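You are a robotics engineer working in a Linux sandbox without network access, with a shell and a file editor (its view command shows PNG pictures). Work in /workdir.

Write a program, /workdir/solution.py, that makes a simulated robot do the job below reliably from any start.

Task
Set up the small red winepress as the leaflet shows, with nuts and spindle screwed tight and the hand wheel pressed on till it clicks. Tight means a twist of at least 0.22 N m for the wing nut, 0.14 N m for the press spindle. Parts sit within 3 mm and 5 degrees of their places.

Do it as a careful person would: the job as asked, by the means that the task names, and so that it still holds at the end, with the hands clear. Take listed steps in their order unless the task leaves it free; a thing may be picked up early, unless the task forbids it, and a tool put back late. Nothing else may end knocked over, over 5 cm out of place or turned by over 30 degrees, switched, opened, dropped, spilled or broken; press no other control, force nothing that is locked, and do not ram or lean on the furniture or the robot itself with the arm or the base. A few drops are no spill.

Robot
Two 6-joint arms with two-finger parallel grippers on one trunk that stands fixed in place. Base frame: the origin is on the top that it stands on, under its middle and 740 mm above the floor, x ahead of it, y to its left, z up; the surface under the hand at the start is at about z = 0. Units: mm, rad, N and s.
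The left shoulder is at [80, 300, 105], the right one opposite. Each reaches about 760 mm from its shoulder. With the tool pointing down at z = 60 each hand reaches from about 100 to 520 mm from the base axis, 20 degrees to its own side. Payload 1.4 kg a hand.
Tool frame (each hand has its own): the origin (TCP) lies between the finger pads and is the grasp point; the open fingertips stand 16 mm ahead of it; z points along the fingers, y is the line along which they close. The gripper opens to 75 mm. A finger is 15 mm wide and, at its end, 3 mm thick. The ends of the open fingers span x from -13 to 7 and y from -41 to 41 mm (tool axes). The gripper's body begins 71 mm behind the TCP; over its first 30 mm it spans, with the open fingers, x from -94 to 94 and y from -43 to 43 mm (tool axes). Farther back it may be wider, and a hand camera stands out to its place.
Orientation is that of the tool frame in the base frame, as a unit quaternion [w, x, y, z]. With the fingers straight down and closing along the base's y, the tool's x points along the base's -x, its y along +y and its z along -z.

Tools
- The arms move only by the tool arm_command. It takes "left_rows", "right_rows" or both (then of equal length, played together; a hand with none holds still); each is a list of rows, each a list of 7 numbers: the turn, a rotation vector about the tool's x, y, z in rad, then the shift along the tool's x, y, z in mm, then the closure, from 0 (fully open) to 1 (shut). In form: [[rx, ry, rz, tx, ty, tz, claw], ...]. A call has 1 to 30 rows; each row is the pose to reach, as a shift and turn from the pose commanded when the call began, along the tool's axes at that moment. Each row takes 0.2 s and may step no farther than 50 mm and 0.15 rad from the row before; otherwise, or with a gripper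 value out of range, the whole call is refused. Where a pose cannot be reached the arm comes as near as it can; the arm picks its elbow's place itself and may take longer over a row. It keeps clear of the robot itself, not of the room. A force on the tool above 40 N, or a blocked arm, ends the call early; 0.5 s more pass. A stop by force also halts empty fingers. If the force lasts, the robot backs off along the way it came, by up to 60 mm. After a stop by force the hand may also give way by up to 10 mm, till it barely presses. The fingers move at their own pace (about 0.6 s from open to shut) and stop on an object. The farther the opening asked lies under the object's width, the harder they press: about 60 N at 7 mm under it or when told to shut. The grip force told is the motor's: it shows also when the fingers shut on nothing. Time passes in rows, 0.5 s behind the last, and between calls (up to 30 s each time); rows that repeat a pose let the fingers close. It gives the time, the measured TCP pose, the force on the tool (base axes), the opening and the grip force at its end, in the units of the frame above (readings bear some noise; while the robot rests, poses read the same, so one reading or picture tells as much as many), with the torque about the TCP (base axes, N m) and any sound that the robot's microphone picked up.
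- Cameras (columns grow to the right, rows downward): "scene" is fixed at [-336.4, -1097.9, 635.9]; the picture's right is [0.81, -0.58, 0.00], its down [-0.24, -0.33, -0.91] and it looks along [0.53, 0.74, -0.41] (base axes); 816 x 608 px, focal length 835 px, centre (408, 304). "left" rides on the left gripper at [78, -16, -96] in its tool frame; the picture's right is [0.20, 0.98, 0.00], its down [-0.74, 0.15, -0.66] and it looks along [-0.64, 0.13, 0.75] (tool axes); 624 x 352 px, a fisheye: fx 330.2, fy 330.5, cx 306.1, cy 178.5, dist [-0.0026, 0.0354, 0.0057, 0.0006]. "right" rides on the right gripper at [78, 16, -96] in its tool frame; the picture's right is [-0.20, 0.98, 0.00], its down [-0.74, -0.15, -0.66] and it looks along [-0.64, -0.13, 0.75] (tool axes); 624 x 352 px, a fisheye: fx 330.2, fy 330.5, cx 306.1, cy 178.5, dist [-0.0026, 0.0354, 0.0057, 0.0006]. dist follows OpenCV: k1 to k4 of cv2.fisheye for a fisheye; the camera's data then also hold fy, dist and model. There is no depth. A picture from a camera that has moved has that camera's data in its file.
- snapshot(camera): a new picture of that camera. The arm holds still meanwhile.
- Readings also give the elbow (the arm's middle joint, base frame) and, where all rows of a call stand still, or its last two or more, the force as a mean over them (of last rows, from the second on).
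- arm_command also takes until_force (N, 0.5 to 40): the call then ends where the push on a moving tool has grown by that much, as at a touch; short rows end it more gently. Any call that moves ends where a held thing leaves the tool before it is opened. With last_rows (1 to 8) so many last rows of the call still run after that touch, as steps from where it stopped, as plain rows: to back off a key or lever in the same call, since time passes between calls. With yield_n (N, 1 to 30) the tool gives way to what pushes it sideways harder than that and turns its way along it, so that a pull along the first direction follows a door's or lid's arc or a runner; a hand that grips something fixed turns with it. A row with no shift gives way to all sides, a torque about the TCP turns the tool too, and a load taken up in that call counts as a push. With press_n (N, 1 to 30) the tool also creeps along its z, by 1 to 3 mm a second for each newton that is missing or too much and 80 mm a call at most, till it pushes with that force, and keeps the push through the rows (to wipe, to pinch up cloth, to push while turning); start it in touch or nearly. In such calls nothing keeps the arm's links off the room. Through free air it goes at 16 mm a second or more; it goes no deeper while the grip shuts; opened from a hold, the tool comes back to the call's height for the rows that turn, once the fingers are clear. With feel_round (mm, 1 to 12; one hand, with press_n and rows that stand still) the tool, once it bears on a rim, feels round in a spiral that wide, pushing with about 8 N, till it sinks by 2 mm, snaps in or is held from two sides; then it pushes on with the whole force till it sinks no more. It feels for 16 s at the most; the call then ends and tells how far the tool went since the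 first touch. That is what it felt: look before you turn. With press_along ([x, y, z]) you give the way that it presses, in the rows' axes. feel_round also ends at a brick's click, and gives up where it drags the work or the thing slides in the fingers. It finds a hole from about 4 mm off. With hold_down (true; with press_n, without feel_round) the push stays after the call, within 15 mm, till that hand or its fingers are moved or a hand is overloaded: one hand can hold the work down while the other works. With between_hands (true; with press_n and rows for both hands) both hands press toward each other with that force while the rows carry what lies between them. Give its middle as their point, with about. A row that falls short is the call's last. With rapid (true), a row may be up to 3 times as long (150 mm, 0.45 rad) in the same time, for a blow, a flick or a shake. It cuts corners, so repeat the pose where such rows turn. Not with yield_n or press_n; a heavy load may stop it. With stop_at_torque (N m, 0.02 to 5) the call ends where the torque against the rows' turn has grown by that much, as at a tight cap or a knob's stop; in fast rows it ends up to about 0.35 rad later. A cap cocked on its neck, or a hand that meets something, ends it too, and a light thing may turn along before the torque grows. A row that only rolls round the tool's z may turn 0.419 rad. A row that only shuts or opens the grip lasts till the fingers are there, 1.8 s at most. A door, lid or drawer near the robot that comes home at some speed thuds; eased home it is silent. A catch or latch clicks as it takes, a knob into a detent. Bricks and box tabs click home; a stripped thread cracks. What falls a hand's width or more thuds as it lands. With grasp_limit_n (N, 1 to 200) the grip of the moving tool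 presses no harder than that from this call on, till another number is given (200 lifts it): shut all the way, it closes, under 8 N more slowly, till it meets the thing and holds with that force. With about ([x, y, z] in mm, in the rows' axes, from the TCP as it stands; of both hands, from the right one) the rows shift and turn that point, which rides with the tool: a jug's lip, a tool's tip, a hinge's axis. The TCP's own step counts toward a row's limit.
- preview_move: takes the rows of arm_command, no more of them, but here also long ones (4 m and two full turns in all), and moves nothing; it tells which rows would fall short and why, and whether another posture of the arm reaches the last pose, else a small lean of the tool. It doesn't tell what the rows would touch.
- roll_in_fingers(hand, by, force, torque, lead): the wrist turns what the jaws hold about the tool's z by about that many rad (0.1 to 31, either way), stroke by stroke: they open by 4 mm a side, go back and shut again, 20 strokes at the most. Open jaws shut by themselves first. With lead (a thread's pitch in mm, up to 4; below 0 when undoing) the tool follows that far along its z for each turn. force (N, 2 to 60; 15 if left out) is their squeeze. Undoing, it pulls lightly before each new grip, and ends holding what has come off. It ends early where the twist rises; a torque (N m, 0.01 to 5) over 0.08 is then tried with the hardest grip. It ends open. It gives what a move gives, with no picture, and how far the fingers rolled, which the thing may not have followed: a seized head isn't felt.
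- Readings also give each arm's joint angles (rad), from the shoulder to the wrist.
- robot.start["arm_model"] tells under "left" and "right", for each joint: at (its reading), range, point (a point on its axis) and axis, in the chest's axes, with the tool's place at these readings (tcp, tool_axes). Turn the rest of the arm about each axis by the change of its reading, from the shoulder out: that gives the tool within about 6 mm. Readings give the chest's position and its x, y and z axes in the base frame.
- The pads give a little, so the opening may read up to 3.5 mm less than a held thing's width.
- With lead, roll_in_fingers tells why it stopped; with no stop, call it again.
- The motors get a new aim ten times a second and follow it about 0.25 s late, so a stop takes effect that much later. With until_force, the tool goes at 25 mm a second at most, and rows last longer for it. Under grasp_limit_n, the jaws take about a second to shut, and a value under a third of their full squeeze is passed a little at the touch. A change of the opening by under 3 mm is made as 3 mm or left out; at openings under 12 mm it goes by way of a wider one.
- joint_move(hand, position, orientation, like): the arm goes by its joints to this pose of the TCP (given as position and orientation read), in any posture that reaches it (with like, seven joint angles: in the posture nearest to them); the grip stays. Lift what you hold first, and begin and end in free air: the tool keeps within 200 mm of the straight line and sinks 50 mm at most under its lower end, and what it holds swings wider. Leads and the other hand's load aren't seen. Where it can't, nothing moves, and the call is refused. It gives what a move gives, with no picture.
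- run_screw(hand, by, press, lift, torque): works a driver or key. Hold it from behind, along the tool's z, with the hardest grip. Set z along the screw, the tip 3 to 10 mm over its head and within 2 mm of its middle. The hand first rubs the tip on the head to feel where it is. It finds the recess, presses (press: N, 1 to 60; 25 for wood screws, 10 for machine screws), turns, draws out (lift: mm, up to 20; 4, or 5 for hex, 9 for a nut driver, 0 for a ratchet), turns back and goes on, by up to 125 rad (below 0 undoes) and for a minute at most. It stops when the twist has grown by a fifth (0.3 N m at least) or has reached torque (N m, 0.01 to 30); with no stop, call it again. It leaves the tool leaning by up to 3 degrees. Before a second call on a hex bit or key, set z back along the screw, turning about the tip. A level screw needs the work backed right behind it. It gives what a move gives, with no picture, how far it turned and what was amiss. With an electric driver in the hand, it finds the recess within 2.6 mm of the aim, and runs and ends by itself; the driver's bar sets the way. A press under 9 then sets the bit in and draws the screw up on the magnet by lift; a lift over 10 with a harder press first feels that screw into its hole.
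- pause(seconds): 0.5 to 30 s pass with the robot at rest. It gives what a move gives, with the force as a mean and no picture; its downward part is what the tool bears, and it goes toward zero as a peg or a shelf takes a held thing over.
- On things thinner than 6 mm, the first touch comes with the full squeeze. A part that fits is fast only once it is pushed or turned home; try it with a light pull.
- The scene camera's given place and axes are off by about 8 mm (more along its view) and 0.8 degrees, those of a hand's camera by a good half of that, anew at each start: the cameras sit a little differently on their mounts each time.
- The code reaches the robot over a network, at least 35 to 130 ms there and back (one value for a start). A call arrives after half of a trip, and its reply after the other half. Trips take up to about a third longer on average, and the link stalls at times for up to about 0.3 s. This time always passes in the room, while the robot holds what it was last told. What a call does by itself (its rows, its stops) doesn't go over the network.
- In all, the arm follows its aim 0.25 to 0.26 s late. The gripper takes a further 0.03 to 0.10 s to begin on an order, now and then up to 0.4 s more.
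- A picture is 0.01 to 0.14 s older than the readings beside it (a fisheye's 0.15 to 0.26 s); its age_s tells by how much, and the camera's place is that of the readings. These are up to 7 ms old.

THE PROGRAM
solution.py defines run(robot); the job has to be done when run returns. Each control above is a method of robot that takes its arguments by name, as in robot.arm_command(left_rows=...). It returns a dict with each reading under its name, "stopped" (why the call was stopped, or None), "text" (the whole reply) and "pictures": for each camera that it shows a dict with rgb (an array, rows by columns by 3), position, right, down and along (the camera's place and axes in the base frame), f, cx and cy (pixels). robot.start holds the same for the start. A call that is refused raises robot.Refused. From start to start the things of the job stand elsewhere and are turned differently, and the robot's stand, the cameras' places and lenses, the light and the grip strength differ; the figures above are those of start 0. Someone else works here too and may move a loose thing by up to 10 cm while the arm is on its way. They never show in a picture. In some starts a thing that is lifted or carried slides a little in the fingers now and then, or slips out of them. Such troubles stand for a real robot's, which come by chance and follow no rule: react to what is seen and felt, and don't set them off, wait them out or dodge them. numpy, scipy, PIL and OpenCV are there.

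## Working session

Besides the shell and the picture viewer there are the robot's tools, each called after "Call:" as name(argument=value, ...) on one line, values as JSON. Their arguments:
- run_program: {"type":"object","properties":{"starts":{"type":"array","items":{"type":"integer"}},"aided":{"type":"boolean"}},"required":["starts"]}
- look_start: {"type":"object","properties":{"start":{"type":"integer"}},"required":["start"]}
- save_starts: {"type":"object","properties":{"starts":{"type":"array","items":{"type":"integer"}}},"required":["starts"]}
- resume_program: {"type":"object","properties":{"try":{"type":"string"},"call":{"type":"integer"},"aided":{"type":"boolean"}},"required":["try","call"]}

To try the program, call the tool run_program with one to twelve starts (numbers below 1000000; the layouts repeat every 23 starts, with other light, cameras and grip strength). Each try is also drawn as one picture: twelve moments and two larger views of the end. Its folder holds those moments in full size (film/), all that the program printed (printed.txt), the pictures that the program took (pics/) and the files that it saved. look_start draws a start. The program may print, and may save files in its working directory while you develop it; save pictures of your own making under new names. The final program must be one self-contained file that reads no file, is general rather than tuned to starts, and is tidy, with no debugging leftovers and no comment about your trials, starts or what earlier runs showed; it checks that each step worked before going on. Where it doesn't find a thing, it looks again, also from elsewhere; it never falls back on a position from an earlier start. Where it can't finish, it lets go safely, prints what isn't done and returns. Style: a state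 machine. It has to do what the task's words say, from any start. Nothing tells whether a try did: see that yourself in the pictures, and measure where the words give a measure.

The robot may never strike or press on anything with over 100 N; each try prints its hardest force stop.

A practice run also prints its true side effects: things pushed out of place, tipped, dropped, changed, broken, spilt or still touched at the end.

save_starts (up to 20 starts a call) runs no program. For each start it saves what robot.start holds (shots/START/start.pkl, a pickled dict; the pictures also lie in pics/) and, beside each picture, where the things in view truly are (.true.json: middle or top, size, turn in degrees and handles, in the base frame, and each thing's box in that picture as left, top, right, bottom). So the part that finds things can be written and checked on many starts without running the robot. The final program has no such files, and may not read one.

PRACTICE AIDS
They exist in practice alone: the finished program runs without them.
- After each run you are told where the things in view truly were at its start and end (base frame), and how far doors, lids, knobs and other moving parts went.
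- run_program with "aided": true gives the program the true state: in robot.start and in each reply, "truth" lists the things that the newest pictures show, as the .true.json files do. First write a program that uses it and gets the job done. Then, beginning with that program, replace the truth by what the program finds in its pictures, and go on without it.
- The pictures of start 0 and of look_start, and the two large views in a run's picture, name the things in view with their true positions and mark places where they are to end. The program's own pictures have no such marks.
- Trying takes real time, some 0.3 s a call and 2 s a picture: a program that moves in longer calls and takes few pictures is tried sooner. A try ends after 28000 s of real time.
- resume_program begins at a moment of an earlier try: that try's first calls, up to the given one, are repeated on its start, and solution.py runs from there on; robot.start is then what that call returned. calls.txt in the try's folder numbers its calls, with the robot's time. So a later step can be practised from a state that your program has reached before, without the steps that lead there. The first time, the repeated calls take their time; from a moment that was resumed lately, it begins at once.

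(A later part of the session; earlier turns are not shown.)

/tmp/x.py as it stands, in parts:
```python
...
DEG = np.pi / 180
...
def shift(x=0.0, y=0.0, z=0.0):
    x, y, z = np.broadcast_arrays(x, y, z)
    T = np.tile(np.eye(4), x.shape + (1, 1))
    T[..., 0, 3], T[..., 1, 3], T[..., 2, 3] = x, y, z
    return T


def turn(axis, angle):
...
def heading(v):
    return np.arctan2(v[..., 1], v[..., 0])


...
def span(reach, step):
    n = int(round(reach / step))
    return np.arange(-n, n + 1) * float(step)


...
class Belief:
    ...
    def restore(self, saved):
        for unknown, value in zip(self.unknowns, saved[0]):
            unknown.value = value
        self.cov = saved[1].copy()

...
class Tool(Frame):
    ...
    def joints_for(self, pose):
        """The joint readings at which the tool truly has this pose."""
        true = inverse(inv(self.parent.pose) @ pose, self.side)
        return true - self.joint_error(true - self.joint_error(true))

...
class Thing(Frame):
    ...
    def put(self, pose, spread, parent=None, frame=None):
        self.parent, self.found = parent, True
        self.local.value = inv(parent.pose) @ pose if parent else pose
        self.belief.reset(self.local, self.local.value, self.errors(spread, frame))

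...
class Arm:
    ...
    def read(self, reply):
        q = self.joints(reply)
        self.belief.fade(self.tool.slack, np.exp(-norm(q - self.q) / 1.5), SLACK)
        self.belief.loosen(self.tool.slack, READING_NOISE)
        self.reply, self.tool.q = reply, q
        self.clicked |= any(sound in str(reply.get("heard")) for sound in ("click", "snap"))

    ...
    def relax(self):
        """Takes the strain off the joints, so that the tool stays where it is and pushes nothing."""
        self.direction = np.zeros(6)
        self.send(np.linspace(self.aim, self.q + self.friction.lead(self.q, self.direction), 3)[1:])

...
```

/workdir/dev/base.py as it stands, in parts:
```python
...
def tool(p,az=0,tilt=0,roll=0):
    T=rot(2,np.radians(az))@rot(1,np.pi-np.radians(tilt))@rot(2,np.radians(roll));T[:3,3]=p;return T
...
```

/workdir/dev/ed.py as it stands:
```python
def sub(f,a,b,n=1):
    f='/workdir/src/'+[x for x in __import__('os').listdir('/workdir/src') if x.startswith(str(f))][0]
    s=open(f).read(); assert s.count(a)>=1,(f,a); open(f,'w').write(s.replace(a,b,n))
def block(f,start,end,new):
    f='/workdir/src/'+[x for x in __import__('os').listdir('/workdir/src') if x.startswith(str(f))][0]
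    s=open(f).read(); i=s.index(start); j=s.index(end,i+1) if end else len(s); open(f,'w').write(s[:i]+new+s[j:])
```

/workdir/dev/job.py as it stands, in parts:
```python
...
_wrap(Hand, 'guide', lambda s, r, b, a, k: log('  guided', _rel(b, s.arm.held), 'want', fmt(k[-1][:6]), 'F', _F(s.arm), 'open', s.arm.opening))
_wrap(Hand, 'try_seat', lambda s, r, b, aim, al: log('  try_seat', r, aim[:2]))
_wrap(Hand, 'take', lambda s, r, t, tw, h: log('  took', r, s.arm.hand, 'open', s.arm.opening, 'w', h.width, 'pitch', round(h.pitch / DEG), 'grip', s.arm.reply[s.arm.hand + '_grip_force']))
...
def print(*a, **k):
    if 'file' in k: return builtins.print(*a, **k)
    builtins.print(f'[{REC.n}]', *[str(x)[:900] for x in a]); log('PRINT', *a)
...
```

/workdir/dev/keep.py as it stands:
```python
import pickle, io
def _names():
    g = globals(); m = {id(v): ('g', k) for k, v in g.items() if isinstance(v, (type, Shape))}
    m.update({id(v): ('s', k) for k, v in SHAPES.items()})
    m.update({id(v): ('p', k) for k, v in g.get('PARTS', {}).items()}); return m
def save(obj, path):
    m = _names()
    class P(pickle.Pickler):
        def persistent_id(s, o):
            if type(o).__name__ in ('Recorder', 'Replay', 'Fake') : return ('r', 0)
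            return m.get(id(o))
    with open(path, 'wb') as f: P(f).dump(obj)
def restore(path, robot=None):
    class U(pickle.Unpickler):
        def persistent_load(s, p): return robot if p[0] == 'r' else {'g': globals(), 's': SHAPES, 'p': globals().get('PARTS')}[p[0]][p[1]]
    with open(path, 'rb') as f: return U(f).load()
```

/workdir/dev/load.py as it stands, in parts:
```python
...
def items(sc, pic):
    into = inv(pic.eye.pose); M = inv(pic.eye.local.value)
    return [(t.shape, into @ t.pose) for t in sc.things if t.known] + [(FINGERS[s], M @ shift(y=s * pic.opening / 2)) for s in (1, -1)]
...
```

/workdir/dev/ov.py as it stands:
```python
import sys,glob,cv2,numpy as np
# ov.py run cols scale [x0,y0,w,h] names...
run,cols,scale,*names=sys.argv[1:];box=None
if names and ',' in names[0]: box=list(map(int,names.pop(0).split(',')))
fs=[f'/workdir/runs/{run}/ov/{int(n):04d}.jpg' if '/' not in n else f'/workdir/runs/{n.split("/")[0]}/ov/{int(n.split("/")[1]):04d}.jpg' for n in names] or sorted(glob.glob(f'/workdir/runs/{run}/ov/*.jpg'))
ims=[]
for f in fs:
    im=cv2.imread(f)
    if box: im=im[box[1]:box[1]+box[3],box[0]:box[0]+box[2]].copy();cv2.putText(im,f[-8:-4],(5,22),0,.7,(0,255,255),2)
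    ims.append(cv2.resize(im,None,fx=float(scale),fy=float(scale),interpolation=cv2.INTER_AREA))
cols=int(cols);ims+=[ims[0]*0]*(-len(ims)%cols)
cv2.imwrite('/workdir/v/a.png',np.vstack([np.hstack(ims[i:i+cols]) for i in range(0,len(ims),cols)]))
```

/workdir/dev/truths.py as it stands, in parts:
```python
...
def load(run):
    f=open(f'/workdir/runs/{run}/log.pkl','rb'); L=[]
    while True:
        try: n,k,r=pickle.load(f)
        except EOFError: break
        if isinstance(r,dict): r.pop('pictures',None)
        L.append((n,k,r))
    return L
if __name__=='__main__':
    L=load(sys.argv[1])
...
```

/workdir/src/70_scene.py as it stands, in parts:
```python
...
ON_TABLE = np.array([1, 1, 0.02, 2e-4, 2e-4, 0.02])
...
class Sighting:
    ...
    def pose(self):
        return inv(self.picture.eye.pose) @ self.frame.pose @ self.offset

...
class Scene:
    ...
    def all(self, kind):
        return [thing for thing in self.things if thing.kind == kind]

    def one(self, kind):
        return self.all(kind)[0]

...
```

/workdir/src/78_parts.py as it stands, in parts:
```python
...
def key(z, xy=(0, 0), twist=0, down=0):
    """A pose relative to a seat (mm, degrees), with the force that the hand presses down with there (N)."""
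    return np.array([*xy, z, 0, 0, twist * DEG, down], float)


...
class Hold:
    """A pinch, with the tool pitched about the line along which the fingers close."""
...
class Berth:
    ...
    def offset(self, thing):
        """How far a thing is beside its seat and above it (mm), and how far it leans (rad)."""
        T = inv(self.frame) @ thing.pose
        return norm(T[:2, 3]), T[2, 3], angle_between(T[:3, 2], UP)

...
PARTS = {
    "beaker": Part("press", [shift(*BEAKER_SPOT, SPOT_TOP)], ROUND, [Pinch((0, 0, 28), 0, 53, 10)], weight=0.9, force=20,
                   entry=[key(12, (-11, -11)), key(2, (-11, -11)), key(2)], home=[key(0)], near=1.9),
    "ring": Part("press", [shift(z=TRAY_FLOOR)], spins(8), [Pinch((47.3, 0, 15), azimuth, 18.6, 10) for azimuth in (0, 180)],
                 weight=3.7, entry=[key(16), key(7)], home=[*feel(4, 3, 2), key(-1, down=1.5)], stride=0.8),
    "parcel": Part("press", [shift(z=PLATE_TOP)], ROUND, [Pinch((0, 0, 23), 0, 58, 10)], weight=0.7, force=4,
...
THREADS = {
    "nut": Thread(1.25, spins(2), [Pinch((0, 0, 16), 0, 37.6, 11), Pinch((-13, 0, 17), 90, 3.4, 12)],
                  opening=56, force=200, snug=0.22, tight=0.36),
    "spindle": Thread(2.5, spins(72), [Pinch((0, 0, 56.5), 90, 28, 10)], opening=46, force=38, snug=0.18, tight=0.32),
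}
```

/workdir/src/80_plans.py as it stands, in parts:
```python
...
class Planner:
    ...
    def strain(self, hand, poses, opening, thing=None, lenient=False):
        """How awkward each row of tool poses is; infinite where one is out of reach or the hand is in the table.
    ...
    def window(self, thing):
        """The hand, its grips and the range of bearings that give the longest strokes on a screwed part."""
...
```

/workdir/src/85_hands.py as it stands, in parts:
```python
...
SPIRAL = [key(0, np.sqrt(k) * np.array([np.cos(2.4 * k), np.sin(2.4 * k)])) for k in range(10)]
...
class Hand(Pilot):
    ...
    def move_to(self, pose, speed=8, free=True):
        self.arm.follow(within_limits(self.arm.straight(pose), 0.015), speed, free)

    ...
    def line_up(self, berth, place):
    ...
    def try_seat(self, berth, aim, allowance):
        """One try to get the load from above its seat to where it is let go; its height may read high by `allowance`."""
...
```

```bash
cd /workdir; cat /tmp/s8.txt /tmp/s5.txt | grep DIFF | grep -v WIN | awk '{printf "%s %s %.2f dz %s tm %s\n",$2,$3,$8-$5,$9,$NF}' | sort -k3 -n -r | head -12; tail -2 /tmp/s8.txt /tmp/s5.txt; cat /tmp/s8.txt /tmp/s5.txt | awk '{print $3,$5}' | sort | awk '{a[$1]=a[$1]" "$2} END{for(k in a)print k,a[k]}'
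```

```text
165 stave 0.03 dz -6.9 tm 1.0
696 stave 0.02 dz -8.5 tm -6.2
660 stave 0.00 dz -8.4 tm -5.3
651 stave 0.00 dz -5.4 tm -6.0
633 stave 0.00 dz -5.8 tm -6.4
669 stave -0.01 dz -8.3 tm -6.4
687 stave -0.02 dz -8.4 tm -5.4
678 stave -0.02 dz -8.6 tm -5.4
449 stave -0.02 dz -7.2 tm -0.0
227 stave -0.02 dz -7.1 tm -0.1
276 stave -0.03 dz -5.7 tm 0.3
642 stave -0.04 dz -8.5 tm -5.4
yoke  1.12 1.13 1.18
spindle  0.93 1.03 1.04
left  is is is stopped
wheel  1.00 1.01 1.02
nut  0.80 0.89 1.03 1.04 1.04 1.06
ring  0.99 0.99 1.03 1.04 1.06 1.10
parcel  1.13 1.18 1.19 1.19 1.34 1.35
beaker  0.65 0.71 0.85 0.88 0.91 0.91 0.98 1.04 1.04 1.07 1.11 1.16
plunger  1.01 1.01 1.04 1.05 1.06
hoop  1.05 1.07 1.13
stave  0.48 0.62 0.78 0.80 0.83 0.84 0.84 0.84 0.85 0.85 0.86 0.87 0.87 0.88 0.88 0.90 0.90 0.90 0.91 0.91 0.91 0.91 0.91 0.92 0.93 0.93 0.94 0.94 0.94 0.94 0.94 0.95 0.95 0.95 0.95 0.96 0.96 0.96 0.97 0.97 0.98 0.98 0.98 0.99 0.99 0.99 1.00 1.00 1.00 1.00 1.01 1.01 1.01 1.01 1.01 1.01 1.02 1.03 1.04 1.04 1.05 1.05 1.06 1.07 1.08 1.10 1.11 1.14 11.7 go
is  oftail: option used in invalid context -- 2
```

```bash
cd /workdir; export OMP_NUM_THREADS=1; grep -E " (62[0-9]|63[0-9]|64[0-9]) " /tmp/s5.txt; sed -n '/^\[61[0-9]\]/,/^\[645\]/p' runs/021_start5/dev.txt | cut -c1-170; python3 dev/ov.py 021_start5 2 0.5 626 628 633 642
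```

```text
021_start5 622 stave old 0.87 5.5 new 0.72 -19.2  DIFF true-model -7.0
021_start5 624 stave old 0.96 -0.2 new 0.88 -9.3  DIFF true-model -6.6
021_start5 633 stave old 1.01 -0.4 new 1.01 -5.8  DIFF true-model -6.4
021_start5 642 stave old 1.01 -0.1 new 0.97 -8.5  DIFF true-model -5.4
[610]  examine stave sup 0.54 moved (-4.6 -16.4 -0.3 | 4.2 -0.9 7.9) tool (0.5 0.9 -0.6 | -0.2 0.4 0.2)
[612]  examine stave sup 0.86 moved (-3.4 -1.7 0.6 | 2.8 1.9 4.8) tool (-0.5 -0.2 0.7 | -0.0 -0.4 -0.1)
[618]  examine stave sup 0.62 moved (-0.9 -2.8 2.6 | -1.0 0.2 0.2) tool (0.0 -0.2 0.2 | 0.0 -0.1 -0.0)
[618]   took True left open 11.1 w 12 pitch 35 grip 50.6
[618] INSERT stave t 1553 real 2396 cpu 196
[622]  examine stave sup 0.87 moved (-0.1 -5.2 5.5 | -1.8 0.2 1.1) tool (-0.9 -1.9 0.8 | 0.2 0.1 0.2)
[624]  examine stave sup 0.96 moved (-0.0 -0.4 -0.2 | -0.0 0.1 -0.1) tool (-0.7 -0.6 -0.3 | 0.1 -0.1 0.1)
[628]   lined (1.8 0.3 28.0 | 0.1 -0.1 -0.2) want (0.0 0.0 25.5 | 0.0 0.0 0.0) F [-1.8  2.1 -0.6]
[629]   guided (2.5 -0.5 25.9 | 0.8 -0.3 0.0) want (0.0 0.0 16.0 | 0.0 0.0 0.0) F [-1.4  3.   3.5] open 11.1
[629]   try_seat False [0. 0.]
[633]  examine stave sup 1.01 moved (-0.1 -0.2 -0.4 | 0.4 0.1 -0.1) tool (1.1 1.7 -1.2 | -0.0 -0.0 -0.3)
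[637]   lined (0.3 1.6 28.0 | 0.2 -0.1 -0.1) want (-1.2 1.1 25.5 | 0.0 0.0 0.0) F [ 0.8 -1.3  2.8]
[638]   guided (-0.6 1.1 26.6 | 1.0 0.3 0.1) want (-1.2 1.1 16.0 | 0.0 0.0 0.0) F [-1.2  2.   4.9] open 11.1
[638]   try_seat False [-1.18  1.08]
[642]  examine stave sup 1.01 moved (-0.0 -0.1 -0.2 | 0.3 0.1 -0.1) tool (-1.5 -1.4 0.6 | 0.1 -0.2 0.2)
[646]   lined (0.9 -1.5 27.0 | 0.2 -0.0 -0.1) want (0.2 -2.3 25.5 | 0.0 0.0 0.0) F [-2.8  3.  -1. ]
[647]   guided (1.2 -2.2 25.6 | 0.8 0.3 0.3) want (0.2 -2.3 16.0 | 0.0 0.0 0.0) F [-0.5 -0.7  7.1] open 11.1
[647]   try_seat False [ 0.2  -2.25]
[651]  examine stave sup 1.01 moved (-0.1 -0.0 -0.1 | 0.2 0.1 -0.0) tool (0.7 2.1 -1.5 | -0.2 -0.0 -0.1)
[655]   lined (-0.2 1.4 28.2 | 0.1 0.2 0.2) want (1.7 2.2 25.5 | 0.0 0.0 0.0) F [0.8 0.3 3.7]
[656]   guided (1.4 2.0 26.9 | 0.9 0.3 0.1) want (1.7 2.2 16.0 | 0.0 0.0 0.0) F [0.  2.4 6.6] open 11.1
[656]   try_seat False [1.69 2.2 ]
[660]  examine stave sup 1.01 moved (-0.0 -0.0 -0.0 | 0.0 0.0 0.0) tool (-1.0 -2.1 0.9 | 0.2 -0.0 0.3)
[664]   lined (-0.2 1.0 27.3 | 0.4 -0.4 -0.3) want (-3.2 -0.6 25.5 | 0.0 0.0 0.0) F [ 0.7 -0.8  4.3]
[665]   guided (1.2 0.7 25.4 | 1.0 -0.2 -0.1) want (-3.2 -0.6 16.0 | 0.0 0.0 0.0) F [-0.8  1.8  6.6] open 11.1
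[665]   try_seat False [-3.15 -0.56]
[669]  examine stave sup 0.99 moved (-0.1 0.1 0.3 | -0.0 0.0 0.0) tool (1.5 1.6 0.5 | 0.0 0.1 -0.3)
[673]   lined (-0.1 -0.6 26.0 | 0.1 0.6 0.1) want (3.0 -1.9 25.5 | 0.0 0.0 0.0) F [-0.2 -0.7  2.9]
[674]   guided (0.5 -1.1 25.3 | 0.8 0.7 0.2) want (3.0 -1.9 16.0 | 0.0 0.0 0.0) F [ 0.2 -0.3  6.7] open 11.1
[674]   try_seat False [ 3.02 -1.92]
[678]  examine stave sup 0.99 moved (0.0 0.1 -0.1 | 0.1 0.0 0.0) tool (-0.2 0.8 -0.9 | -0.2 -0.1 0.1)
[682]   lined (-0.9 2.2 27.4 | -0.0 -0.0 -0.0) want (-1.0 3.8 25.5 | 0.0 0.0 0.0) F [-0.2 -0.2  4.4]
[683]   guided (-0.5 2.2 26.1 | 0.5 0.4 0.1) want (-1.0 3.8 16.0 | 0.0 0.0 0.0) F [-0.3  2.1  6.7] open 11.1
[683]   try_seat False [-1.02  3.78]
[687]  examine stave sup 1.00 moved (0.0 0.1 0.0 | -0.1 -0.0 0.0) tool (-1.7 -2.8 0.6 | 0.3 -0.2 0.3)
[691]   lined (-0.0 0.2 27.2 | 0.7 -0.2 -0.4) want (-2.0 -3.8 25.5 | 0.0 0.0 0.0) F [-0.4  0.5  1.9]
[692]   guided (0.9 -0.4 25.9 | 1.3 0.0 -0.3) want (-2.0 -3.8 16.0 | 0.0 0.0 0.0) F [-1.2 -0.2  6.7] open 11.1
[692]   try_seat False [-1.95 -3.76]
[696]  examine stave sup 0.97 moved (-0.0 0.0 0.0 | 0.1 0.0 -0.0) tool (0.8 2.1 -1.2 | -0.1 -0.1 -0.2)
[700]   lined (0.5 0.9 28.0 | 0.1 0.7 0.3) want (4.3 1.6 25.5 | 0.0 0.0 0.0) F [1.3 0.  3.3]
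[701]   guided (1.7 1.0 26.6 | 0.9 0.9 0.2) want (4.3 1.6 16.0 | 0.0 0.0 0.0) F [0.2 1.8 7.6] open 11.1
[701]   try_seat False [4.25 1.55]
[705]  examine stave sup 1.01 moved (0.0 -0.0 -0.1 | -0.1 -0.0 -0.0) tool (-0.6 -1.7 0.8 | 0.2 -0.0 0.2)
[709]   lined (-0.1 1.9 27.2 | 0.1 -0.6 -0.2) want (-4.4 1.8 25.5 | 0.0 0.0 0.0) F [-0.1  1.1  3.4]
[710]   guided (0.0 2.0 26.2 | 0.9 -0.3 0.1) want (-4.4 1.8 16.0 | 0.0 0.0 0.0) F [-1.   1.7  8.1] open 11.1
[710]   try_seat False [-4.44  1.83]
[713] PRINT INSERT: the stave doesn't go into its seat
[713] RECOVER stave t 1874 real 2993 cpu 215
[714] INSERT stave t 1876 real 2997 cpu 215
[716]  examine stave sup 0.92 moved (-0.1 0.0 0.1 | -0.1 -0.0 0.0) tool (-1.3 -2.8 0.5 | 0.3 -0.1 0.2)
[718]  examine stave sup 0.91 moved (-0.0 -0.1 -0.2 | 0.2 0.0 -0.0) tool (0.1 -0.1 0.2 | 0.0 0.0 -0.0)
[719] PRINT INSERT: the left arm is held back
[719] RECOVER stave t 1890 real 3030 cpu 218
[720] SET_DOWN stave t 1893 real 3034 cpu 218
[722]  examine stave sup 0.78 moved (-0.0 -0.2 -0.0 | -0.1 0.0 0.0) tool (1.3 1.9 -0.0 | -0.2 0.2 -0.2)
[724]   guided (0.6 -1.5 5.8 | -0.7 -0.1 0.1) want (0.0 0.0 -1.0 | 0.0 0.0 0.0) F [-0.4  1.   2.2] open 11.1
[726]   let go
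[728]  examine stave sup 0.87 moved (0.3 -3.0 0.0 | 0.0 -0.0 -1.1) tool (0.7 -1.0 -0.2 | 0.1 0.0 0.4)
[728] CHOOSE stave t 1909 real 3053 cpu 220
[728]  plan stave right cost 2.5 w 12 pitch 30 spot False seat (47.4 0.0 0.0 | 0.0 0.0 0.0)
[728] FETCH stave t 1909 real 3054 cpu 221
[732]  examine stave sup 0.01 moved (0.0 -0.0 0.0 | 0.0 0.0 0.0) tool (-1.2 0.4 -0.7 | -0.1 -0.3 0.1)
[733] SEARCH stave t 1929 real 3067 cpu 222
[741]  locate rack False [297.01 157.57  12.83] z axis [-0. -0.  1.] None
[797]  locate rack True [166.29 302.23  12.85] z axis [0. 0. 1.] None
[797] CHOOSE stave t 2067 real 3167 cpu 226
[797]  plan stave right cost 3.2 w 12 pitch -10 spot False seat (47.4 0.0 0.0 | 0.0 0.0 0.0)
[797] FETCH stave t 2067 real 3168 cpu 227
[800]  examine stave sup 0.86 moved (-0.3 -2.9 -0.0 | 0.0 -0.0 -0.5) tool (-1.7 -0.7 -0.3 | 0.1 -0.2 0.3)
[802]  examine stave sup 0.86 moved (0.1 -0.2 -0.0 | 0.0 0.0 -0.2) tool (-0.5 0.6 0.2 | -0.1 0.0 -0.2)
[807]  examine stave sup 0.99 moved (0.1 -0.1 -0.2 | -0.2 -0.1 -0.1) tool (-0.6 0.3 0.1 | -0.0 -0.1 -0.1)
[807]   took True right open 11.1 w 12 pitch -10 grip 49.7
[807] INSERT stave t 2090 real 3187 cpu 229
[810]  examine stave sup 0.91 moved (0.0 0.0 -1.2 | -0.1 0.1 0.0) tool (-1.3 -0.2 -0.1 | -0.1 -0.3 0.1)
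[812]  examine stave sup 0.91 moved (-0.1 0.3 -0.0 | 0.2 0.1 -0.1) tool (-0.2 -0.1 0.1 | -0.0 -0.0 0.0)
[813]   lined (-0.4 -0.2 26.0 | 0.0 0.1 -0.1) want (0.0 0.0 25.5 | 0.0 0.0 0.0) F [ 1.  -0.3  0.5]
[814]   guided (-0.3 2.1 12.6 | 0.5 -0.2 -0.0) want (0.0 0.0 16.0 | 0.0 0.0 0.0) F [-1.2 -0.4 -1.9] open 11.1
[815]   guided (-0.1 0.7 1.5 | -0.2 -0.2 0.1) want (-0.3 2.1 3.0 | 0.0 0.0 0.0) F [ 1.2  0.  -0.4] open 11.1
[815]   try_seat True [0. 0.]
[817]   let go
[817] CHECK stave t 2124 real 3232 cpu 232
[819]  examine stave sup 0.86 moved (0.3 0.0 -1.9 | -0.2 -0.4 0.2) tool (0.9 -0.3 0.1 | -0.0 0.1 -0.2)
[819]   sits (0.0 -0.0 0.0 | 0.0 -0.0 -0.0) ([306.0, -161.0, 101.0], 1.0, 0)
[819] ADVANCE stave t 2127 real 3236 cpu 233
[819] CHOOSE stave t 2127 real 3236 cpu 233
[819] DRAG stave t 2127 real 3236 cpu 234
[819] PRINT The stave is out of reach.
[819] FINISH stave t 2127 real 3245 cpu 241
[820] PRINT left ['stave', 'hoop', 'plunger', 'yoke', 'nut', 'spindle', 'wheel']
[820] PRINT calls 820 t 2142 real 3252 cpu 241[ WARN:0@0.006] global loadsave.cpp:275 findDecoder imread_('/workdir/runs/021_start5/ov/0626.jpg'): can't open/read file: check file path/integrity
Traceback (most recent call last):
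  File "/workdir/dev/ov.py", line 10, in <module>
    ims.append(cv2.resize(im,None,fx=float(scale),fy=float(scale),interpolation=cv2.INTER_AREA))
               ~~~~~~~~~~^^^^^^^^^^^^^^^^^^^^^^^^^^^^^^^^^^^^^^^^^^^^^^^^^^^^^^^^^^^^^^^^^^^^^^
cv2.error: OpenCV(4.12.0) /io/opencv/modules/imgproc/src/resize.cpp:4208: error: (-215:Assertion failed) !ssize.empty() in function 'resize'
```

```bash
cd /workdir; cat > /tmp/e2.py <<'EOF'
exec(open('/workdir/dev/ed.py').read())
block(85,'''    def try_seat(self''','''        if len(part.catch):''','''    def try_seat(self, berth, start, aim, allowance):
        """One try to get the load from `start` to where it is let go; its height may read high by `allowance`."""
        thing = self.arm.held
        part = PARTS[thing.kind]
        last = start + aim
        self.line_up(berth, last)
''')
block(85,'''        for tries, aim in enumerate(SPIRAL):''','''        for place in part.entry[-2::-1]:''','''        start = part.entry[-1]
        for tries, aim in enumerate(SPIRAL):
            if self.try_seat(berth, start, aim * part.stride, min(0.3 * tries, 1.2)):
                return
            arm.relax()
            height = berth.offset(arm.held)[1]
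            start = key(max(start[2], height + 3))
            self.move_to(shift(z=start[2] - height) @ arm.pose, 4, False)
''')
EOF
python3 /tmp/e2.py; sed -i "s/lambda s, r, b, aim, al: log('  try_seat'/lambda s, r, b, st, aim, al: log('  try_seat'/" dev/job.py; grep -h "PRINT" runs/01[4-9]*/dev.txt runs/02*/dev.txt | sed 's/^\[[0-9]*\] PRINT //; s/[0-9.]\+/N/g' | cut -c1-110 | sort | uniq -c | sort -rn | head -40; grep -l -E "slipped|left the|leaves" runs/*/dev.txt
```

```text
     15 STOPPED N arm_command stopped in row N (right hand): the torque grew by the amount asked; the commanded pose i
     12 CRASH )
      9 calls N t N real N cpu N
      8 STOPPED N arm_command stopped in row N (left hand): the torque grew by the amount asked; the commanded pose is
      7 left []
      5 INSERT: the right arm is held back
      4 SET_DOWN: there is no place to lay the spindle down
      3 STOPPED N arm_command stopped in row N (left hand): the held thing left the tool; the commanded pose is now th
      3 INSERT: the stave doesn't go into its seat
      3 INSERT: the spindle doesn't go into its seat
      3 INSERT: the left arm stopped short: stopped in row N (left hand): the held thing left the tool; the commanded 
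      2 INSERT: the left arm is held back
      1 left ['stave', 'hoop', 'plunger', 'yoke', 'nut', 'spindle', 'wheel']
      1 left ['spindle', 'wheel']
      1 The stave is out of reachN
      1 STOPPED N arm_command stopped in row N (right hand): the held thing left the tool; the commanded pose is now t
      1 SET_DOWN: there is no place to lay the yoke down
      1 SET_DOWN: the right arm stopped short: out of reach
      1 INSERT: the yoke doesn't go into its seat
      1 FINISH: the right arm stopped short: stopped in row N (right hand): the held thing left the tool; the commande
      1 FETCH: the left arm is held back
      1 CHECK: the stave is N mm beside its seat, -N mm above it and leans by N degrees
runs/015_start21/dev.txt
runs/018_start0/dev.txt
runs/018_start7/dev.txt
runs/018_start9/dev.txt
runs/019_start10/dev.txt
runs/021_start10/dev.txt
runs/021_start15/dev.txt
runs/021_start8/dev.txt
```

```bash
cd /workdir; for r in 018_start0 018_start7 018_start9 019_start10 021_start10 021_start15 021_start8; do echo == $r; grep -E -m1 -B2 -A9 "left the tool|slipped" runs/$r/dev.txt | cut -c1-150; done; cat dev/fake.py | head -70
```

```text
== 018_start0
[932]   took right open 29.0 w 29 pitch 75 grip 59.7
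[932] INSERT spindle t 2169 real 3019 cpu 177
[933]    reply {'stopped in row 5 (right hand)': 'the held thing left the tool; the commanded pose is now the measured one'}
[933] TROUBLE INSERT the right arm stopped short: stopped in row 5 (right hand): the held thing left the tool; the commanded pose is now the measured 
[933] RECOVER spindle t 2172 real 3022 cpu 177
[935]   let go
[935] SEARCH spindle t 2175 real 3024 cpu 177
[944] CHOOSE spindle t 2202 real 3047 cpu 181
[944]  plan spindle right cost 0.4 w 13.5 pitch 90 spot True seat (0.0 0.0 -3.3 | 0.0 0.0 0.0)
[944] FETCH spindle t 2202 real 3051 cpu 184
[948]  examine spindle sup 0.91 moved (1.9 0.0 -0.0 | 0.0 -0.4 -0.0) tool (-1.7 0.9 2.0 | -0.2 -0.2 0.1)
[950]  examine spindle sup 1.01 moved (0.2 -0.0 0.3 | 0.0 -0.1 -0.0) tool (-0.6 -0.0 -0.2 | 0.1 -0.0 -0.0)
== 018_start7
[974]   took right open 56.6 w 58 pitch 30 grip 51.2
[974] INSERT wheel t 2181 real 3155 cpu 186
[975]    reply {'heard': 'thud', 'stopped in row 15 (right hand)': 'the held thing left the tool; the commanded pose is now the measured one'}
[975] TROUBLE INSERT the right arm stopped short: stopped in row 15 (right hand): the held thing left the tool; the commanded pose is now the measured
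[975] RECOVER wheel t 2185 real 3159 cpu 186
[977]   let go
[977] SEARCH wheel t 2187 real 3161 cpu 186
[984] CHOOSE wheel t 2202 real 3173 cpu 187
[984]  plan wheel right cost 2.4 w 58 pitch 35 spot False seat (0.0 0.0 64.2 | 0.0 0.0 0.0)
[984] FETCH wheel t 2202 real 3173 cpu 187
[987]  examine wheel sup 1.12 moved (-0.1 -0.1 -0.0 | -0.0 -0.0 0.2) tool (0.5 -0.6 0.2 | -0.0 -0.0 -0.1)
[989]  examine wheel sup 1.08 moved (0.0 0.2 -0.0 | 0.0 -0.0 -0.3) tool (-0.5 -0.6 -0.4 | 0.1 -0.1 -0.1)
== 018_start9
[476]   took left open 14.3 w 15 pitch 25 grip 58.9
[476] INSERT hoop t 1101 real 1410 cpu 127
[477]    reply {'heard': 'thud', 'stopped in row 9 (left hand)': 'the held thing left the tool; the commanded pose is now the measured one'}
[477] TROUBLE INSERT the left arm stopped short: stopped in row 9 (left hand): the held thing left the tool; the commanded pose is now the measured on
[477] RECOVER hoop t 1104 real 1414 cpu 128
[479]   let go
[479] SEARCH hoop t 1106 real 1415 cpu 128
[486] CHOOSE hoop t 1119 real 1426 cpu 128
[486]  plan hoop left cost 3.2 w 15 pitch 25 spot False seat (0.0 0.0 77.0 | 0.0 0.0 0.0)
[486] FETCH hoop t 1119 real 1426 cpu 128
[490]  examine hoop sup 1.14 moved (-0.1 -0.5 0.0 | 0.0 0.0 -0.3) tool (-0.6 0.3 -0.4 | 0.1 -0.2 0.0)
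[492]  examine hoop sup 1.11 moved (0.1 0.1 0.0 | -0.0 0.0 -0.1) tool (0.7 0.3 0.1 | 0.1 0.0 -0.1)
== 019_start10
[362] RECOVER stave t 916 real 1426 cpu 114
[363] INSERT stave t 918 real 1429 cpu 114
[365]    reply {'heard': 'thud', 'stopped in row 15 (left hand)': 'the held thing left the tool; the commanded pose is now the measured one'}
[365] TROUBLE INSERT the left arm stopped short: stopped in row 15 (left hand): the held thing left the tool; the commanded pose is now the measured o
[365] RECOVER stave t 925 real 1438 cpu 115
[367]   let go
[367] SEARCH stave t 927 real 1439 cpu 115
[370] TROUBLE SEARCH the left arm is held back
[370] RECOVER stave t 934 real 1445 cpu 115
[371] CHOOSE stave t 935 real 1445 cpu 115
[371]  plan stave right cost 0.9 w 26 pitch 40 spot True seat (47.4 0.0 0.0 | 0.0 0.0 0.0)
[371] FETCH stave t 935 real 1449 cpu 119
== 021_start10
[340]   took True left open 14.5 w 15 pitch 30 grip 51.6
[340] INSERT hoop t 882 real 1877 cpu 179
[341] PRINT STOPPED 341 arm_command stopped in row 8 (left hand): the held thing left the tool; the commanded pose is now the measured one
[341]    reply {'heard': 'thud', 'stopped in row 8 (left hand)': 'the held thing left the tool; the commanded pose is now the measured one'}
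[341] PRINT INSERT: the left arm stopped short: stopped in row 8 (left hand): the held thing left the tool; the commanded pose is now the measured one
[341] RECOVER hoop t 886 real 1881 cpu 180
[343]   let go
[344] SEARCH hoop t 892 real 1884 cpu 180
[351]  locate hoop True [557.58 317.78   8.5 ] z axis [0. 0. 1.] ([561.0, 313.0, 9.0], 103.0, 0)
[351] CHOOSE hoop t 908 real 1897 cpu 180
[351]  plan hoop left cost 3.3 w 15 pitch 35 spot False seat (0.0 0.0 77.0 | 0.0 0.0 0.0)
[351] FETCH hoop t 908 real 1897 cpu 181
== 021_start15
[1168]   took True left open 55.5 w 58 pitch 30 grip 53.0
[1168] INSERT wheel t 3046 real 4844 cpu 280
[1169] PRINT STOPPED 1169 arm_command stopped in row 6 (left hand): the held thing left the tool; the commanded pose is now the measured one
[1169]    reply {'stopped in row 6 (left hand)': 'the held thing left the tool; the commanded pose is now the measured one'}
[1169] PRINT INSERT: the left arm stopped short: stopped in row 6 (left hand): the held thing left the tool; the commanded pose is now the measured on
[1169] RECOVER wheel t 3049 real 4847 cpu 280
[1171]   let go
[1172] SEARCH wheel t 3054 real 4851 cpu 280
[1180]  locate wheel True [429.02  31.72   7.  ] z axis [0. 0. 1.] None
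[1180] CHOOSE wheel t 3075 real 4866 cpu 281
[1180]  plan wheel left cost 2.4 w 58 pitch 35 spot False seat (0.0 0.0 64.2 | 0.0 0.0 0.0)
[1180] FETCH wheel t 3075 real 4867 cpu 281
== 021_start8
[361]   try_seat False [0. 0.]
[365]  examine stave sup 0.85 moved (-7.3 0.1 6.6 | -0.1 6.7 -0.8) tool (-0.1 -0.6 -0.3 | 0.2 -0.0 0.1)
[366] PRINT STOPPED 366 arm_command stopped in row 7 (left hand): the held thing left the tool; the commanded pose is now the measured one
[366]    reply {'stopped in row 7 (left hand)': 'the held thing left the tool; the commanded pose is now the measured one'}
[366] PRINT INSERT: the left arm stopped short: stopped in row 7 (left hand): the held thing left the tool; the commanded pose is now the measured one
[366] RECOVER stave t 1020 real 2099 cpu 184
[368]   let go
[370] CHECK stave t 1027 real 2105 cpu 184
[371]  examine stave sup 0.54 moved (3.1 -0.1 2.2 | -0.2 2.6 5.7) tool (-1.3 2.8 0.4 | -0.4 -0.2 -0.2)
[373]  examine stave sup 0.59 moved (-23.7 4.8 -35.5 | -0.8 -0.4 -6.3) tool (-0.8 -0.3 -0.8 | 0.1 -0.3 -0.3)
[375]  examine stave sup 0.94 moved (-10.8 -7.1 -4.9 | -2.6 7.5 -2.7) tool (-0.2 -0.0 -0.0 | -0.0 0.1 -0.2)
[375] PRINT CHECK: the stave is 11.7 mm beside its seat, -3.7 mm above it and leans by 8 degrees
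# smoke test: an ideal robot and blind trust instead of pictures.  fake.py RUN [seed] [chaos]
exec(open('/workdir/dev/load.py').read())
run=sys.argv[1];rng=np.random.default_rng(int(sys.argv[2]) if len(sys.argv)>2 else 0);chaos=float(sys.argv[3]) if len(sys.argv)>3 else 0
class Fake:
    class Refused(Exception): pass
    n=0;rows=0;twist=0;strokes=0
    def reply(s,arm,q,opening,stopped=None):
        s.n+=1;j=q*[-arm.side,1,1,1,-arm.side,-arm.side]+[0,0,0,0,np.pi/2,0]
        return {arm.hand+'_joint angles':np.insert(j,2,0).tolist(),arm.hand+'_opening':opening,arm.hand+'_ft_torque':[0,0,s.twist],'stopped':stopped,'heard':'click' if state is State.CLICK else None}
    def arm_command(s,**k):
        arm=next(a for a in job.scene.arms if a.hand+'_rows' in k);rows=np.array(k[arm.hand+'_rows']);s.rows+=len(rows)
        assert len(rows)<=30 and np.isfinite(rows).all()
        aim=inverse(forward(arm.aim,arm.side)@motion(rows[-1,[3,4,5,0,1,2]]),arm.side)
        q=aim-arm.friction.lead(aim,arm.direction);opening=75*(1-rows[-1,6]);stopped=None
        if state is State.CLICK and opening<40 and arm.tool.pose_at(q)[2,3]<job.thing.pose[2,3]+15: q=arm.q
        if opening==0:
            if state in (State.GRIP_THREAD,State.RUN_DOWN,State.TIGHTEN): opening=arm.opening if arm.opening<40 and state is not State.GRIP_THREAD else s.width()
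            elif arm.held: opening=arm.opening
            elif state is State.FETCH: opening=job.plan.hold.width
        s.twist=0
        if state in (State.RUN_DOWN,State.TIGHTEN) and job.screwing.strokes>2: s.twist=0.4
        if rng.random()<chaos and state is not State.SURVEY:
            stopped='chaos';q=(q+arm.q)/2
            if arm.held and rng.random()<.5: opening=0;arm.held.was=s.last_pose.get(arm.held)
        return s.reply(arm,q,opening,stopped)
    last_pose={}
    def width(s):
        w=job.screwing;return w.thread.pinches[int(np.argmin([abs(six_vector(inv(w.axis@turn(2,w.bearing)@g)@w.arm.pose)[:3]).sum() for g in w.grips]))].width
    def joint_move(s,hand,position,orientation):
        arm=next(a for a in job.scene.arms if a.hand==hand);return s.reply(arm,within_limits(arm.aim,0.02),arm.opening)
R=Fake();sc=restore(f'/workdir/v/{run}.scene',R)
for a in sc.arms: a.robot=R
_S=Scene;Scene=lambda r:sc;job=Job(R);Scene=_S
def examine(s,arm,thing,doubt,frame=None,instead=None):
    if rng.random()<chaos*3: return 0.2
    if instead is not None: thing.local.value=thing.local.value@inv(thing.pose)@instead
    if thing.parent is None: R.last_pose[thing]=thing.pose
    elif thing is arm.held and job.plan.spot is not None: R.last_pose[thing]=job.plan.spot
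    return 1.0
Scene.examine=examine
def locate(s,thing,top,rests,least):
    thing.found=False
    if rng.random()<0.7: thing.put(R.last_pose.get(thing,shift(250,-400)@rests[0][0]),ON_TABLE)
Scene.locate=locate
import types
Arm.still_picture=lambda s:types.SimpleNamespace(eye=types.SimpleNamespace(pose=s.eye.pose))
TopView=lambda *a:None
state=State.CHOOSE;t0=time.time();log=[]
while state is not State.DONE:
    if state is State.CHOOSE: log.append('|'+(job.kind or '')[:2])
    elif state not in (State.FETCH,State.INSERT,State.CHECK,State.ADVANCE): log.append(state.name[:4].lower())
    state=job.step(state)
print(' '.join(log));print(run,'left',[k for k,v in job.todo.items() if v],'calls',R.n,'rows',R.rows,f'{time.time()-t0:.0f}s')
```

```bash
cd /workdir; export OMP_NUM_THREADS=1 OPENBLAS_NUM_THREADS=1; sed -i 's/def examine(s,arm,thing,doubt,frame=None,instead=None):/def examine(s,arm,thing,doubt,frame=None,instead=None,slides=()):/' dev/fake.py; ls v/*.scene | head -30; (timeout 500 python3 dev/fake.py 021_start15 0 0 2>&1 | tail -3 | cut -c1-900) & (timeout 500 python3 dev/fake.py 021_start10 1 0.01 2>&1 | tail -12 | cut -c1-900); wait
```

```text
v/008_start1.scene
v/008_start10.scene
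v/008_start13.scene
v/008_start14.scene
v/008_start21.scene
v/008_start40.scene
v/014_start10.scene
v/014_start15.scene
v/014_start2.scene
v/014_start21.scene
v/014_start40.scene
v/014_start6.scene
v/015_start0.scene
v/015_start2.scene
v/015_start21.scene
v/015_start6.scene
v/018_start0.scene
v/018_start13.scene
v/019_start11.scene
                ~~~~~~~^^^^^^^^^^^^^^^^^^^^^^^^^^^^^
  File "<string>", line 16, in restore
FileNotFoundError: [Errno 2] No such file or directory: '/workdir/v/021_start15.scene'
Traceback (most recent call last):
  File "/workdir/dev/fake.py", line 31, in <module>
    R=Fake();sc=restore(f'/workdir/v/{run}.scene',R)
                ~~~~~~~^^^^^^^^^^^^^^^^^^^^^^^^^^^^^
  File "<string>", line 16, in restore
FileNotFoundError: [Errno 2] No such file or directory: '/workdir/v/021_start10.scene'
```

```bash
cd /workdir; export OMP_NUM_THREADS=1 OPENBLAS_NUM_THREADS=1; (timeout 500 python3 dev/fake.py 014_start15 0 0 2>&1 | tail -3 | cut -c1-900) & (timeout 500 python3 dev/fake.py 014_start10 1 0.01 2>&1 | tail -12 | cut -c1-900); wait
```

```text
  File "/workdir/src/60_arm.py", line 132, in send
    reply = self.robot.arm_command(**{self.hand + "_rows": rows}, **options)
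  File "/workdir/dev/fake.py", line 14, in arm_command
    q=aim-arm.friction.lead(aim,arm.direction);opening=75*(1-rows[-1,6]);stopped=None
          ~~~~~~~~~~~~~~~~~^^^^^^^^^^^^^^^^^^^
  File "/workdir/src/60_arm.py", line 58, in lead
    return self.terms(q, direction + 0 * q) @ np.r_[self.model.value, self.weight.value]
           ~~~~~~~~~~^^^^^^^^^^^^^^^^^^^^^^
  File "/workdir/src/60_arm.py", line 54, in terms
    lift = -give(links(q, 0), self.load_at)
                              ^^^^^^^^^^^^
AttributeError: 'Friction' object has no attribute 'load_at'
    lift = -give(links(q, 0), self.load_at)
                              ^^^^^^^^^^^^
AttributeError: 'Friction' object has no attribute 'load_at'
```

```bash
cd /workdir; export OMP_NUM_THREADS=1 OPENBLAS_NUM_THREADS=1; sed -i "s#^R=Fake();sc=restore.*#R=Fake();sc=restore(sorted(glob.glob(f'/workdir/runs/{run}/ck/*.pkl'))[0],R)[0].scene#" dev/fake.py; (timeout 500 python3 dev/fake.py 021_start15 0 0 2>&1 | tail -3 | cut -c1-900) & (timeout 500 python3 dev/fake.py 021_start10 1 0.01 2>&1 | tail -12 | cut -c1-1200); wait
```

```text
| |be |ri |pa |st |st |st |st |st |st |st |st |ho |pl set_ |yo |yo grip run_ grip run_ grip run_ tigh grip tigh grip tigh grip tigh grip tigh grip tigh grip tigh grip tigh grip tigh grip tigh grip tigh grip tigh grip tigh grip tigh grip tigh grip tigh grip tigh grip tigh grip tigh grip tigh grip tigh grip tigh grip tigh grip tigh grip tigh grip tigh grip tigh grip tigh grip tigh grip tigh grip tigh grip tigh grip tigh grip tigh grip tigh grip tigh grip tigh grip tigh grip tigh grip tigh grip tigh grip tigh grip tigh grip tigh grip tigh grip tigh grip tigh grip tigh grip tigh grip tigh grip tigh grip tigh grip tigh grip tigh grip tigh grip tigh grip tigh grip tigh grip tigh grip tigh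 grip tigh grip tigh grip tigh grip tigh grip tigh grip tigh grip tigh grip tigh grip tigh grip fini
021_start15 left ['nut', 'spindle', 'wheel'] calls 596 rows 3191 40s
INSERT: the right arm stopped short: chaos
FETCH: the right arm stopped short: chaos
GRIP_THREAD: the left arm stopped short: chaos
| |be |ri reco |pa |st reco |st |st set_ |st |st |st |st |st |st set_ |st sear |st |st |ho sear |pl |pl |yo grip run_ grip run_ grip run_ tigh grip tigh |nu grip run_ grip reco grip run_ grip run_ grip run_ tigh grip tigh |nu grip run_ grip run_ grip run_ tigh grip tigh |sp clic |wh revi fini
021_start10 left [] calls 443 rows 4104 55s
```

```bash
cd /workdir; export OMP_NUM_THREADS=1 OPENBLAS_NUM_THREADS=1; sed 's/^    state=job.step(state)/    state=job.step(state)\n    if state is State.TIGHTEN and job.screwing.strokes<8: w=job.screwing; print(w.arm.hand,w.low\/DEG,w.high\/DEG,w.held_at\/DEG,w.bearing\/DEG,w.grip,w.arm.opening,w.mark)/' dev/fake.py > /tmp/f2.py; timeout 500 python3 /tmp/f2.py 021_start15 0 0 2>&1 | cut -c1-200 | head -20
```

```text
right 36.612392333818356 106.61239233381835 36.61227238316467 36.61227122336887 0 37.6 0.36
right 36.612392333818356 106.61239233381835 36.612271300823494 36.612271300823494 0 37.6 0.36
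right 36.612392333818356 106.61239233381835 36.61227129328507 36.61227129328507 0 37.6 0.36
right 36.612392333818356 106.61239233381835 36.61227129390627 36.61227129390627 0 37.6 0.36
right 36.612392333818356 106.61239233381835 36.61227129536813 36.61227129536813 0 37.6 0.36
| |be |ri |pa |st |st |st |st |st |st |st |st |ho |pl set_ |yo |yo grip run_ grip run_ grip run_ tigh grip tigh grip tigh grip tigh grip tigh grip tigh grip tigh grip tigh grip tigh grip tigh grip tig
021_start15 left ['nut', 'spindle', 'wheel'] calls 596 rows 3191 38s
```

```bash
cd /workdir; for r in 021_start15 021_start14 021_start2 018_start1 018_start13 021_start8 021_start4 018_start21; do echo "== $r"; grep -E "stroke [0-9]+ grip|plan (nut|spindle)" runs/$r/dev.txt | awk '/plan/{printf "\n%s %s:",$3,$4} /stroke/{printf " %s/%s",$5,$7}' | cut -c1-230; echo; done
```

```text
== 021_start15

nut right:
nut left: 0/70 1/91 0/90 1/91 0/90 1/91 0/90 1/91 0/90 1/90 0/90 1/90 0/91 1/90 0/90 1/91 0/90 1/91 0/91 1/90 0/90 1/91 0/90 1/91 0/90
nut right: 0/69 1/91 0/91 1/90 0/90 1/91 0/90 1/90 0/91 1/91 0/90 1/90 0/91 1/90 0/90 1/91 0/91 1/90 0/91 1/91 0/90 1/91 0/90 1/91 0/90
spindle right:
spindle right: 0/117 0/115 0/120 0/115 0/118 0/115 0/115 0/120 0/115 0/115 0/118 0/115

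== 021_start14

== 021_start2

nut right: 1/58 0/91 1/90 0/90 1/90 0/90 1/90 0/89 1/91 0/90 1/90 0/90 1/90 0/90 1/90 0/91 1/91 0/90 1/91 0/90 1/90 0/91 1/90 0/90 1/90
nut right:
nut left: 1/115 0/90 1/90 0/90 1/90 0/90 1/90 0/90 1/90 0/90 1/91 0/90 1/90 0/90 1/91 0/90 1/91 0/90 1/90 0/90 1/90 0/90 1/90 0/90
spindle right:
spindle right: 0/117 0/119 0/115 0/120 0/120 0/115 0/115 0/119 0/115 0/115 0/117 0/115 0/115

== 018_start1

nut right: 1/58 0/89 1/90 0/91 1/90 0/91 1/91 0/89 1/91 0/90 1/91 0/90 1/91 0/90 1/90 0/90 1/91 0/90 1/90 0/91 1/91 0/90 1/90 0/90 1/91
nut right:
nut right:
nut right: 0/70 1/90 0/91 1/91 0/90 1/91 0/90 1/90 0/90 1/91 0/90 1/90 0/91 1/90 0/90 1/91 0/91 1/91 0/91 1/90 0/91 1/90 0/90 1/90 0/91
spindle left: 0/118 0/120 0/115 0/115 0/119 0/115 0/115 0/120 0/116 0/116 0/117 0/116 0/118

== 018_start13

nut right: 1/64 0/89 1/90 0/90 1/90 0/90 1/91 0/89 1/90 0/90 1/89 0/90 1/90 0/90 1/90 0/90 1/90 0/91 1/90 0/90 1/89 0/90 1/91 0/90 1/91
nut right: 0/88 1/88 0/90 1/90 0/90 1/91 0/90 1/90 0/91 1/90 0/91 1/90 0/91 1/90 0/91 1/90 0/91 1/90 0/91 1/89 0/91 1/90 0/89 1/90 0/93
spindle right: 0/116 0/116 0/115 0/120 0/117 0/115 0/120 0/119 0/119 0/120 0/115 0/120 0/115

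== 021_start8

nut right: 0/42 1/90 0/91 1/91 0/89 1/92 0/90 1/90 0/90 1/91 0/90 1/91 0/91 1/91 0/90 1/91 0/91 1/90 0/90 1/90 0/90 1/90 0/90 1/91 0/91
nut right: 0/45 1/91 0/90 1/91 0/91 1/91 0/91 1/91 0/91 1/91 0/90 1/91 0/90 1/90 0/90 1/91 0/92 1/90 0/91 1/91 0/91 1/90 0/90 1/91 0/91
spindle right: 0/117 0/116 0/116 0/116 0/118 0/116 0/115 0/116 0/120 0/115 0/116 0/120 0/116

== 021_start4

nut right: 0/35 1/89 0/90 1/91 0/90 1/91 0/91 1/91 0/90 1/90 0/90 1/90 0/90 1/90 0/90 1/91 0/90 1/91 0/90 1/90 0/90 1/90 0/91 1/90 0/90
nut right:
nut right:
nut left: 0/103 1/88 0/90 1/91 0/90 1/91 0/90 1/92 0/90 1/90 0/90 1/91 0/90 1/91 0/90 1/91 0/90 1/90 0/90 1/90 0/90 1/90 0/91 1/91
spindle right: 0/117 0/116 0/120 0/120 0/119 0/115 0/120 0/117 0/116 0/115 0/120 0/120 0/116

== 018_start21

nut right: 0/35 1/90 0/91 1/91 0/89 1/91 0/91 1/91 0/91 1/90 0/90 1/91 0/90 1/91 0/90 1/91 0/92 1/91 0/91 1/91 0/91 1/91 0/90 1/91 0/90
nut right: 1/118 0/89 1/91 0/90 1/91 0/90 1/90 0/91 1/90 0/90 1/90 0/90 1/90 0/90 1/91 0/90 1/91 0/90 1/91 0/91 1/90 0/91 1/91 0/91 1/90
spindle right:
spindle right: 0/117 0/118 0/120 0/120 0/118 0/116 0/120 0/119 0/115 0/120 0/115 0/120 0/116
```

```bash
cd /workdir; export OMP_NUM_THREADS=1 OPENBLAS_NUM_THREADS=1; cat > dev/t25.py <<'EOF'
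# screwing windows at the end state of each scene
exec(open('/workdir/dev/load.py').read())
class Fake: pass
def assembled(run):
    job=restore(sorted(glob.glob(f'/workdir/runs/{run}/ck/*.pkl'))[0],Fake())[0]; sc=job.scene
    for kind,part in PARTS.items():
        if kind in('spindle','wheel'): continue
        for t,seat in zip(sc.all(kind),part.seats):
            b=sc.one(part.base); t.put(b.pose@seat@shift(z=8*(kind=='nut')),ON_TABLE,b)
    return job
if __name__=='__main__':
  for run in sys.argv[1:]:
    job=assembled(run); sc=job.scene; pl=job.planner
    for thing in sc.all('nut'):
        thread,axis=THREADS['nut'],shift(*thing.pose[:3,3])
        h,g,lo,hi=pl.window(thing)
        print(run,thing.pose[:3,3].round(),'chosen',h.arm.hand,round((hi-lo)/DEG), 'pitch',round(np.arccos(-g[0][2,2])/DEG))
        if (hi-lo)/DEG>=110: continue
        for hand in job.hands:
            row=[]
            for pitch in np.arange(10,81,5)*DEG:
                bearings=heading(thing.middle-hand.arm.base)+span(175,5)*DEG
                grips=np.array([turn(2,(90-p.azimuth)*DEG)@Hold(p,pitch).pose for p in thread.pinches]); poses=axis@turn(2,bearings)[:,None]@grips
                gearing=np.abs(np.gradient(hand.arm.tool.joints_for(poses),bearings,axis=0)).max((1,2)); st=pl.strain(hand,poses,thread.opening,thing)
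                L=[]
                for a,b in((2.5,2.2),(4,2.2),(2.5,4),(6,4)):
                    free=(st<a)&(gearing<b); L.append(max([5*len(r)-5 for r in np.split(free,np.flatnonzero(np.diff(free))+1) if r[0]],default=0))
                row.append(f'{pitch/DEG:.0f}:'+'/'.join(map(str,L)))
            print('   ',hand.arm.hand,' '.join(r for r in row if not r.endswith('0/0/0/0')))
EOF
timeout 550 python3 dev/t25.py 021_start15 021_start14 021_start2 021_start8 021_start4 021_start5 021_start6 021_start10 021_start11 021_start12 021_start16 021_start17 2>&1 | cut -c1-330
```

```text
021_start15 [354. 146. 188.] chosen left 120 pitch 35
021_start15 [358. 326. 188.] chosen left 120 pitch 35
Traceback (most recent call last):
  File "/workdir/dev/t25.py", line 13, in <module>
    job=assembled(run); sc=job.scene; pl=job.planner
  File "/workdir/dev/t25.py", line 5, in assembled
    job=restore(sorted(glob.glob(f'/workdir/runs/{run}/ck/*.pkl'))[0],Fake())[0]; sc=job.scene
                ~~~~~~~~~~~~~~~~~~~~~~~~~~~~~~~~~~~~~~~~~~~~~~~~~~^^^
IndexError: list index out of range
```

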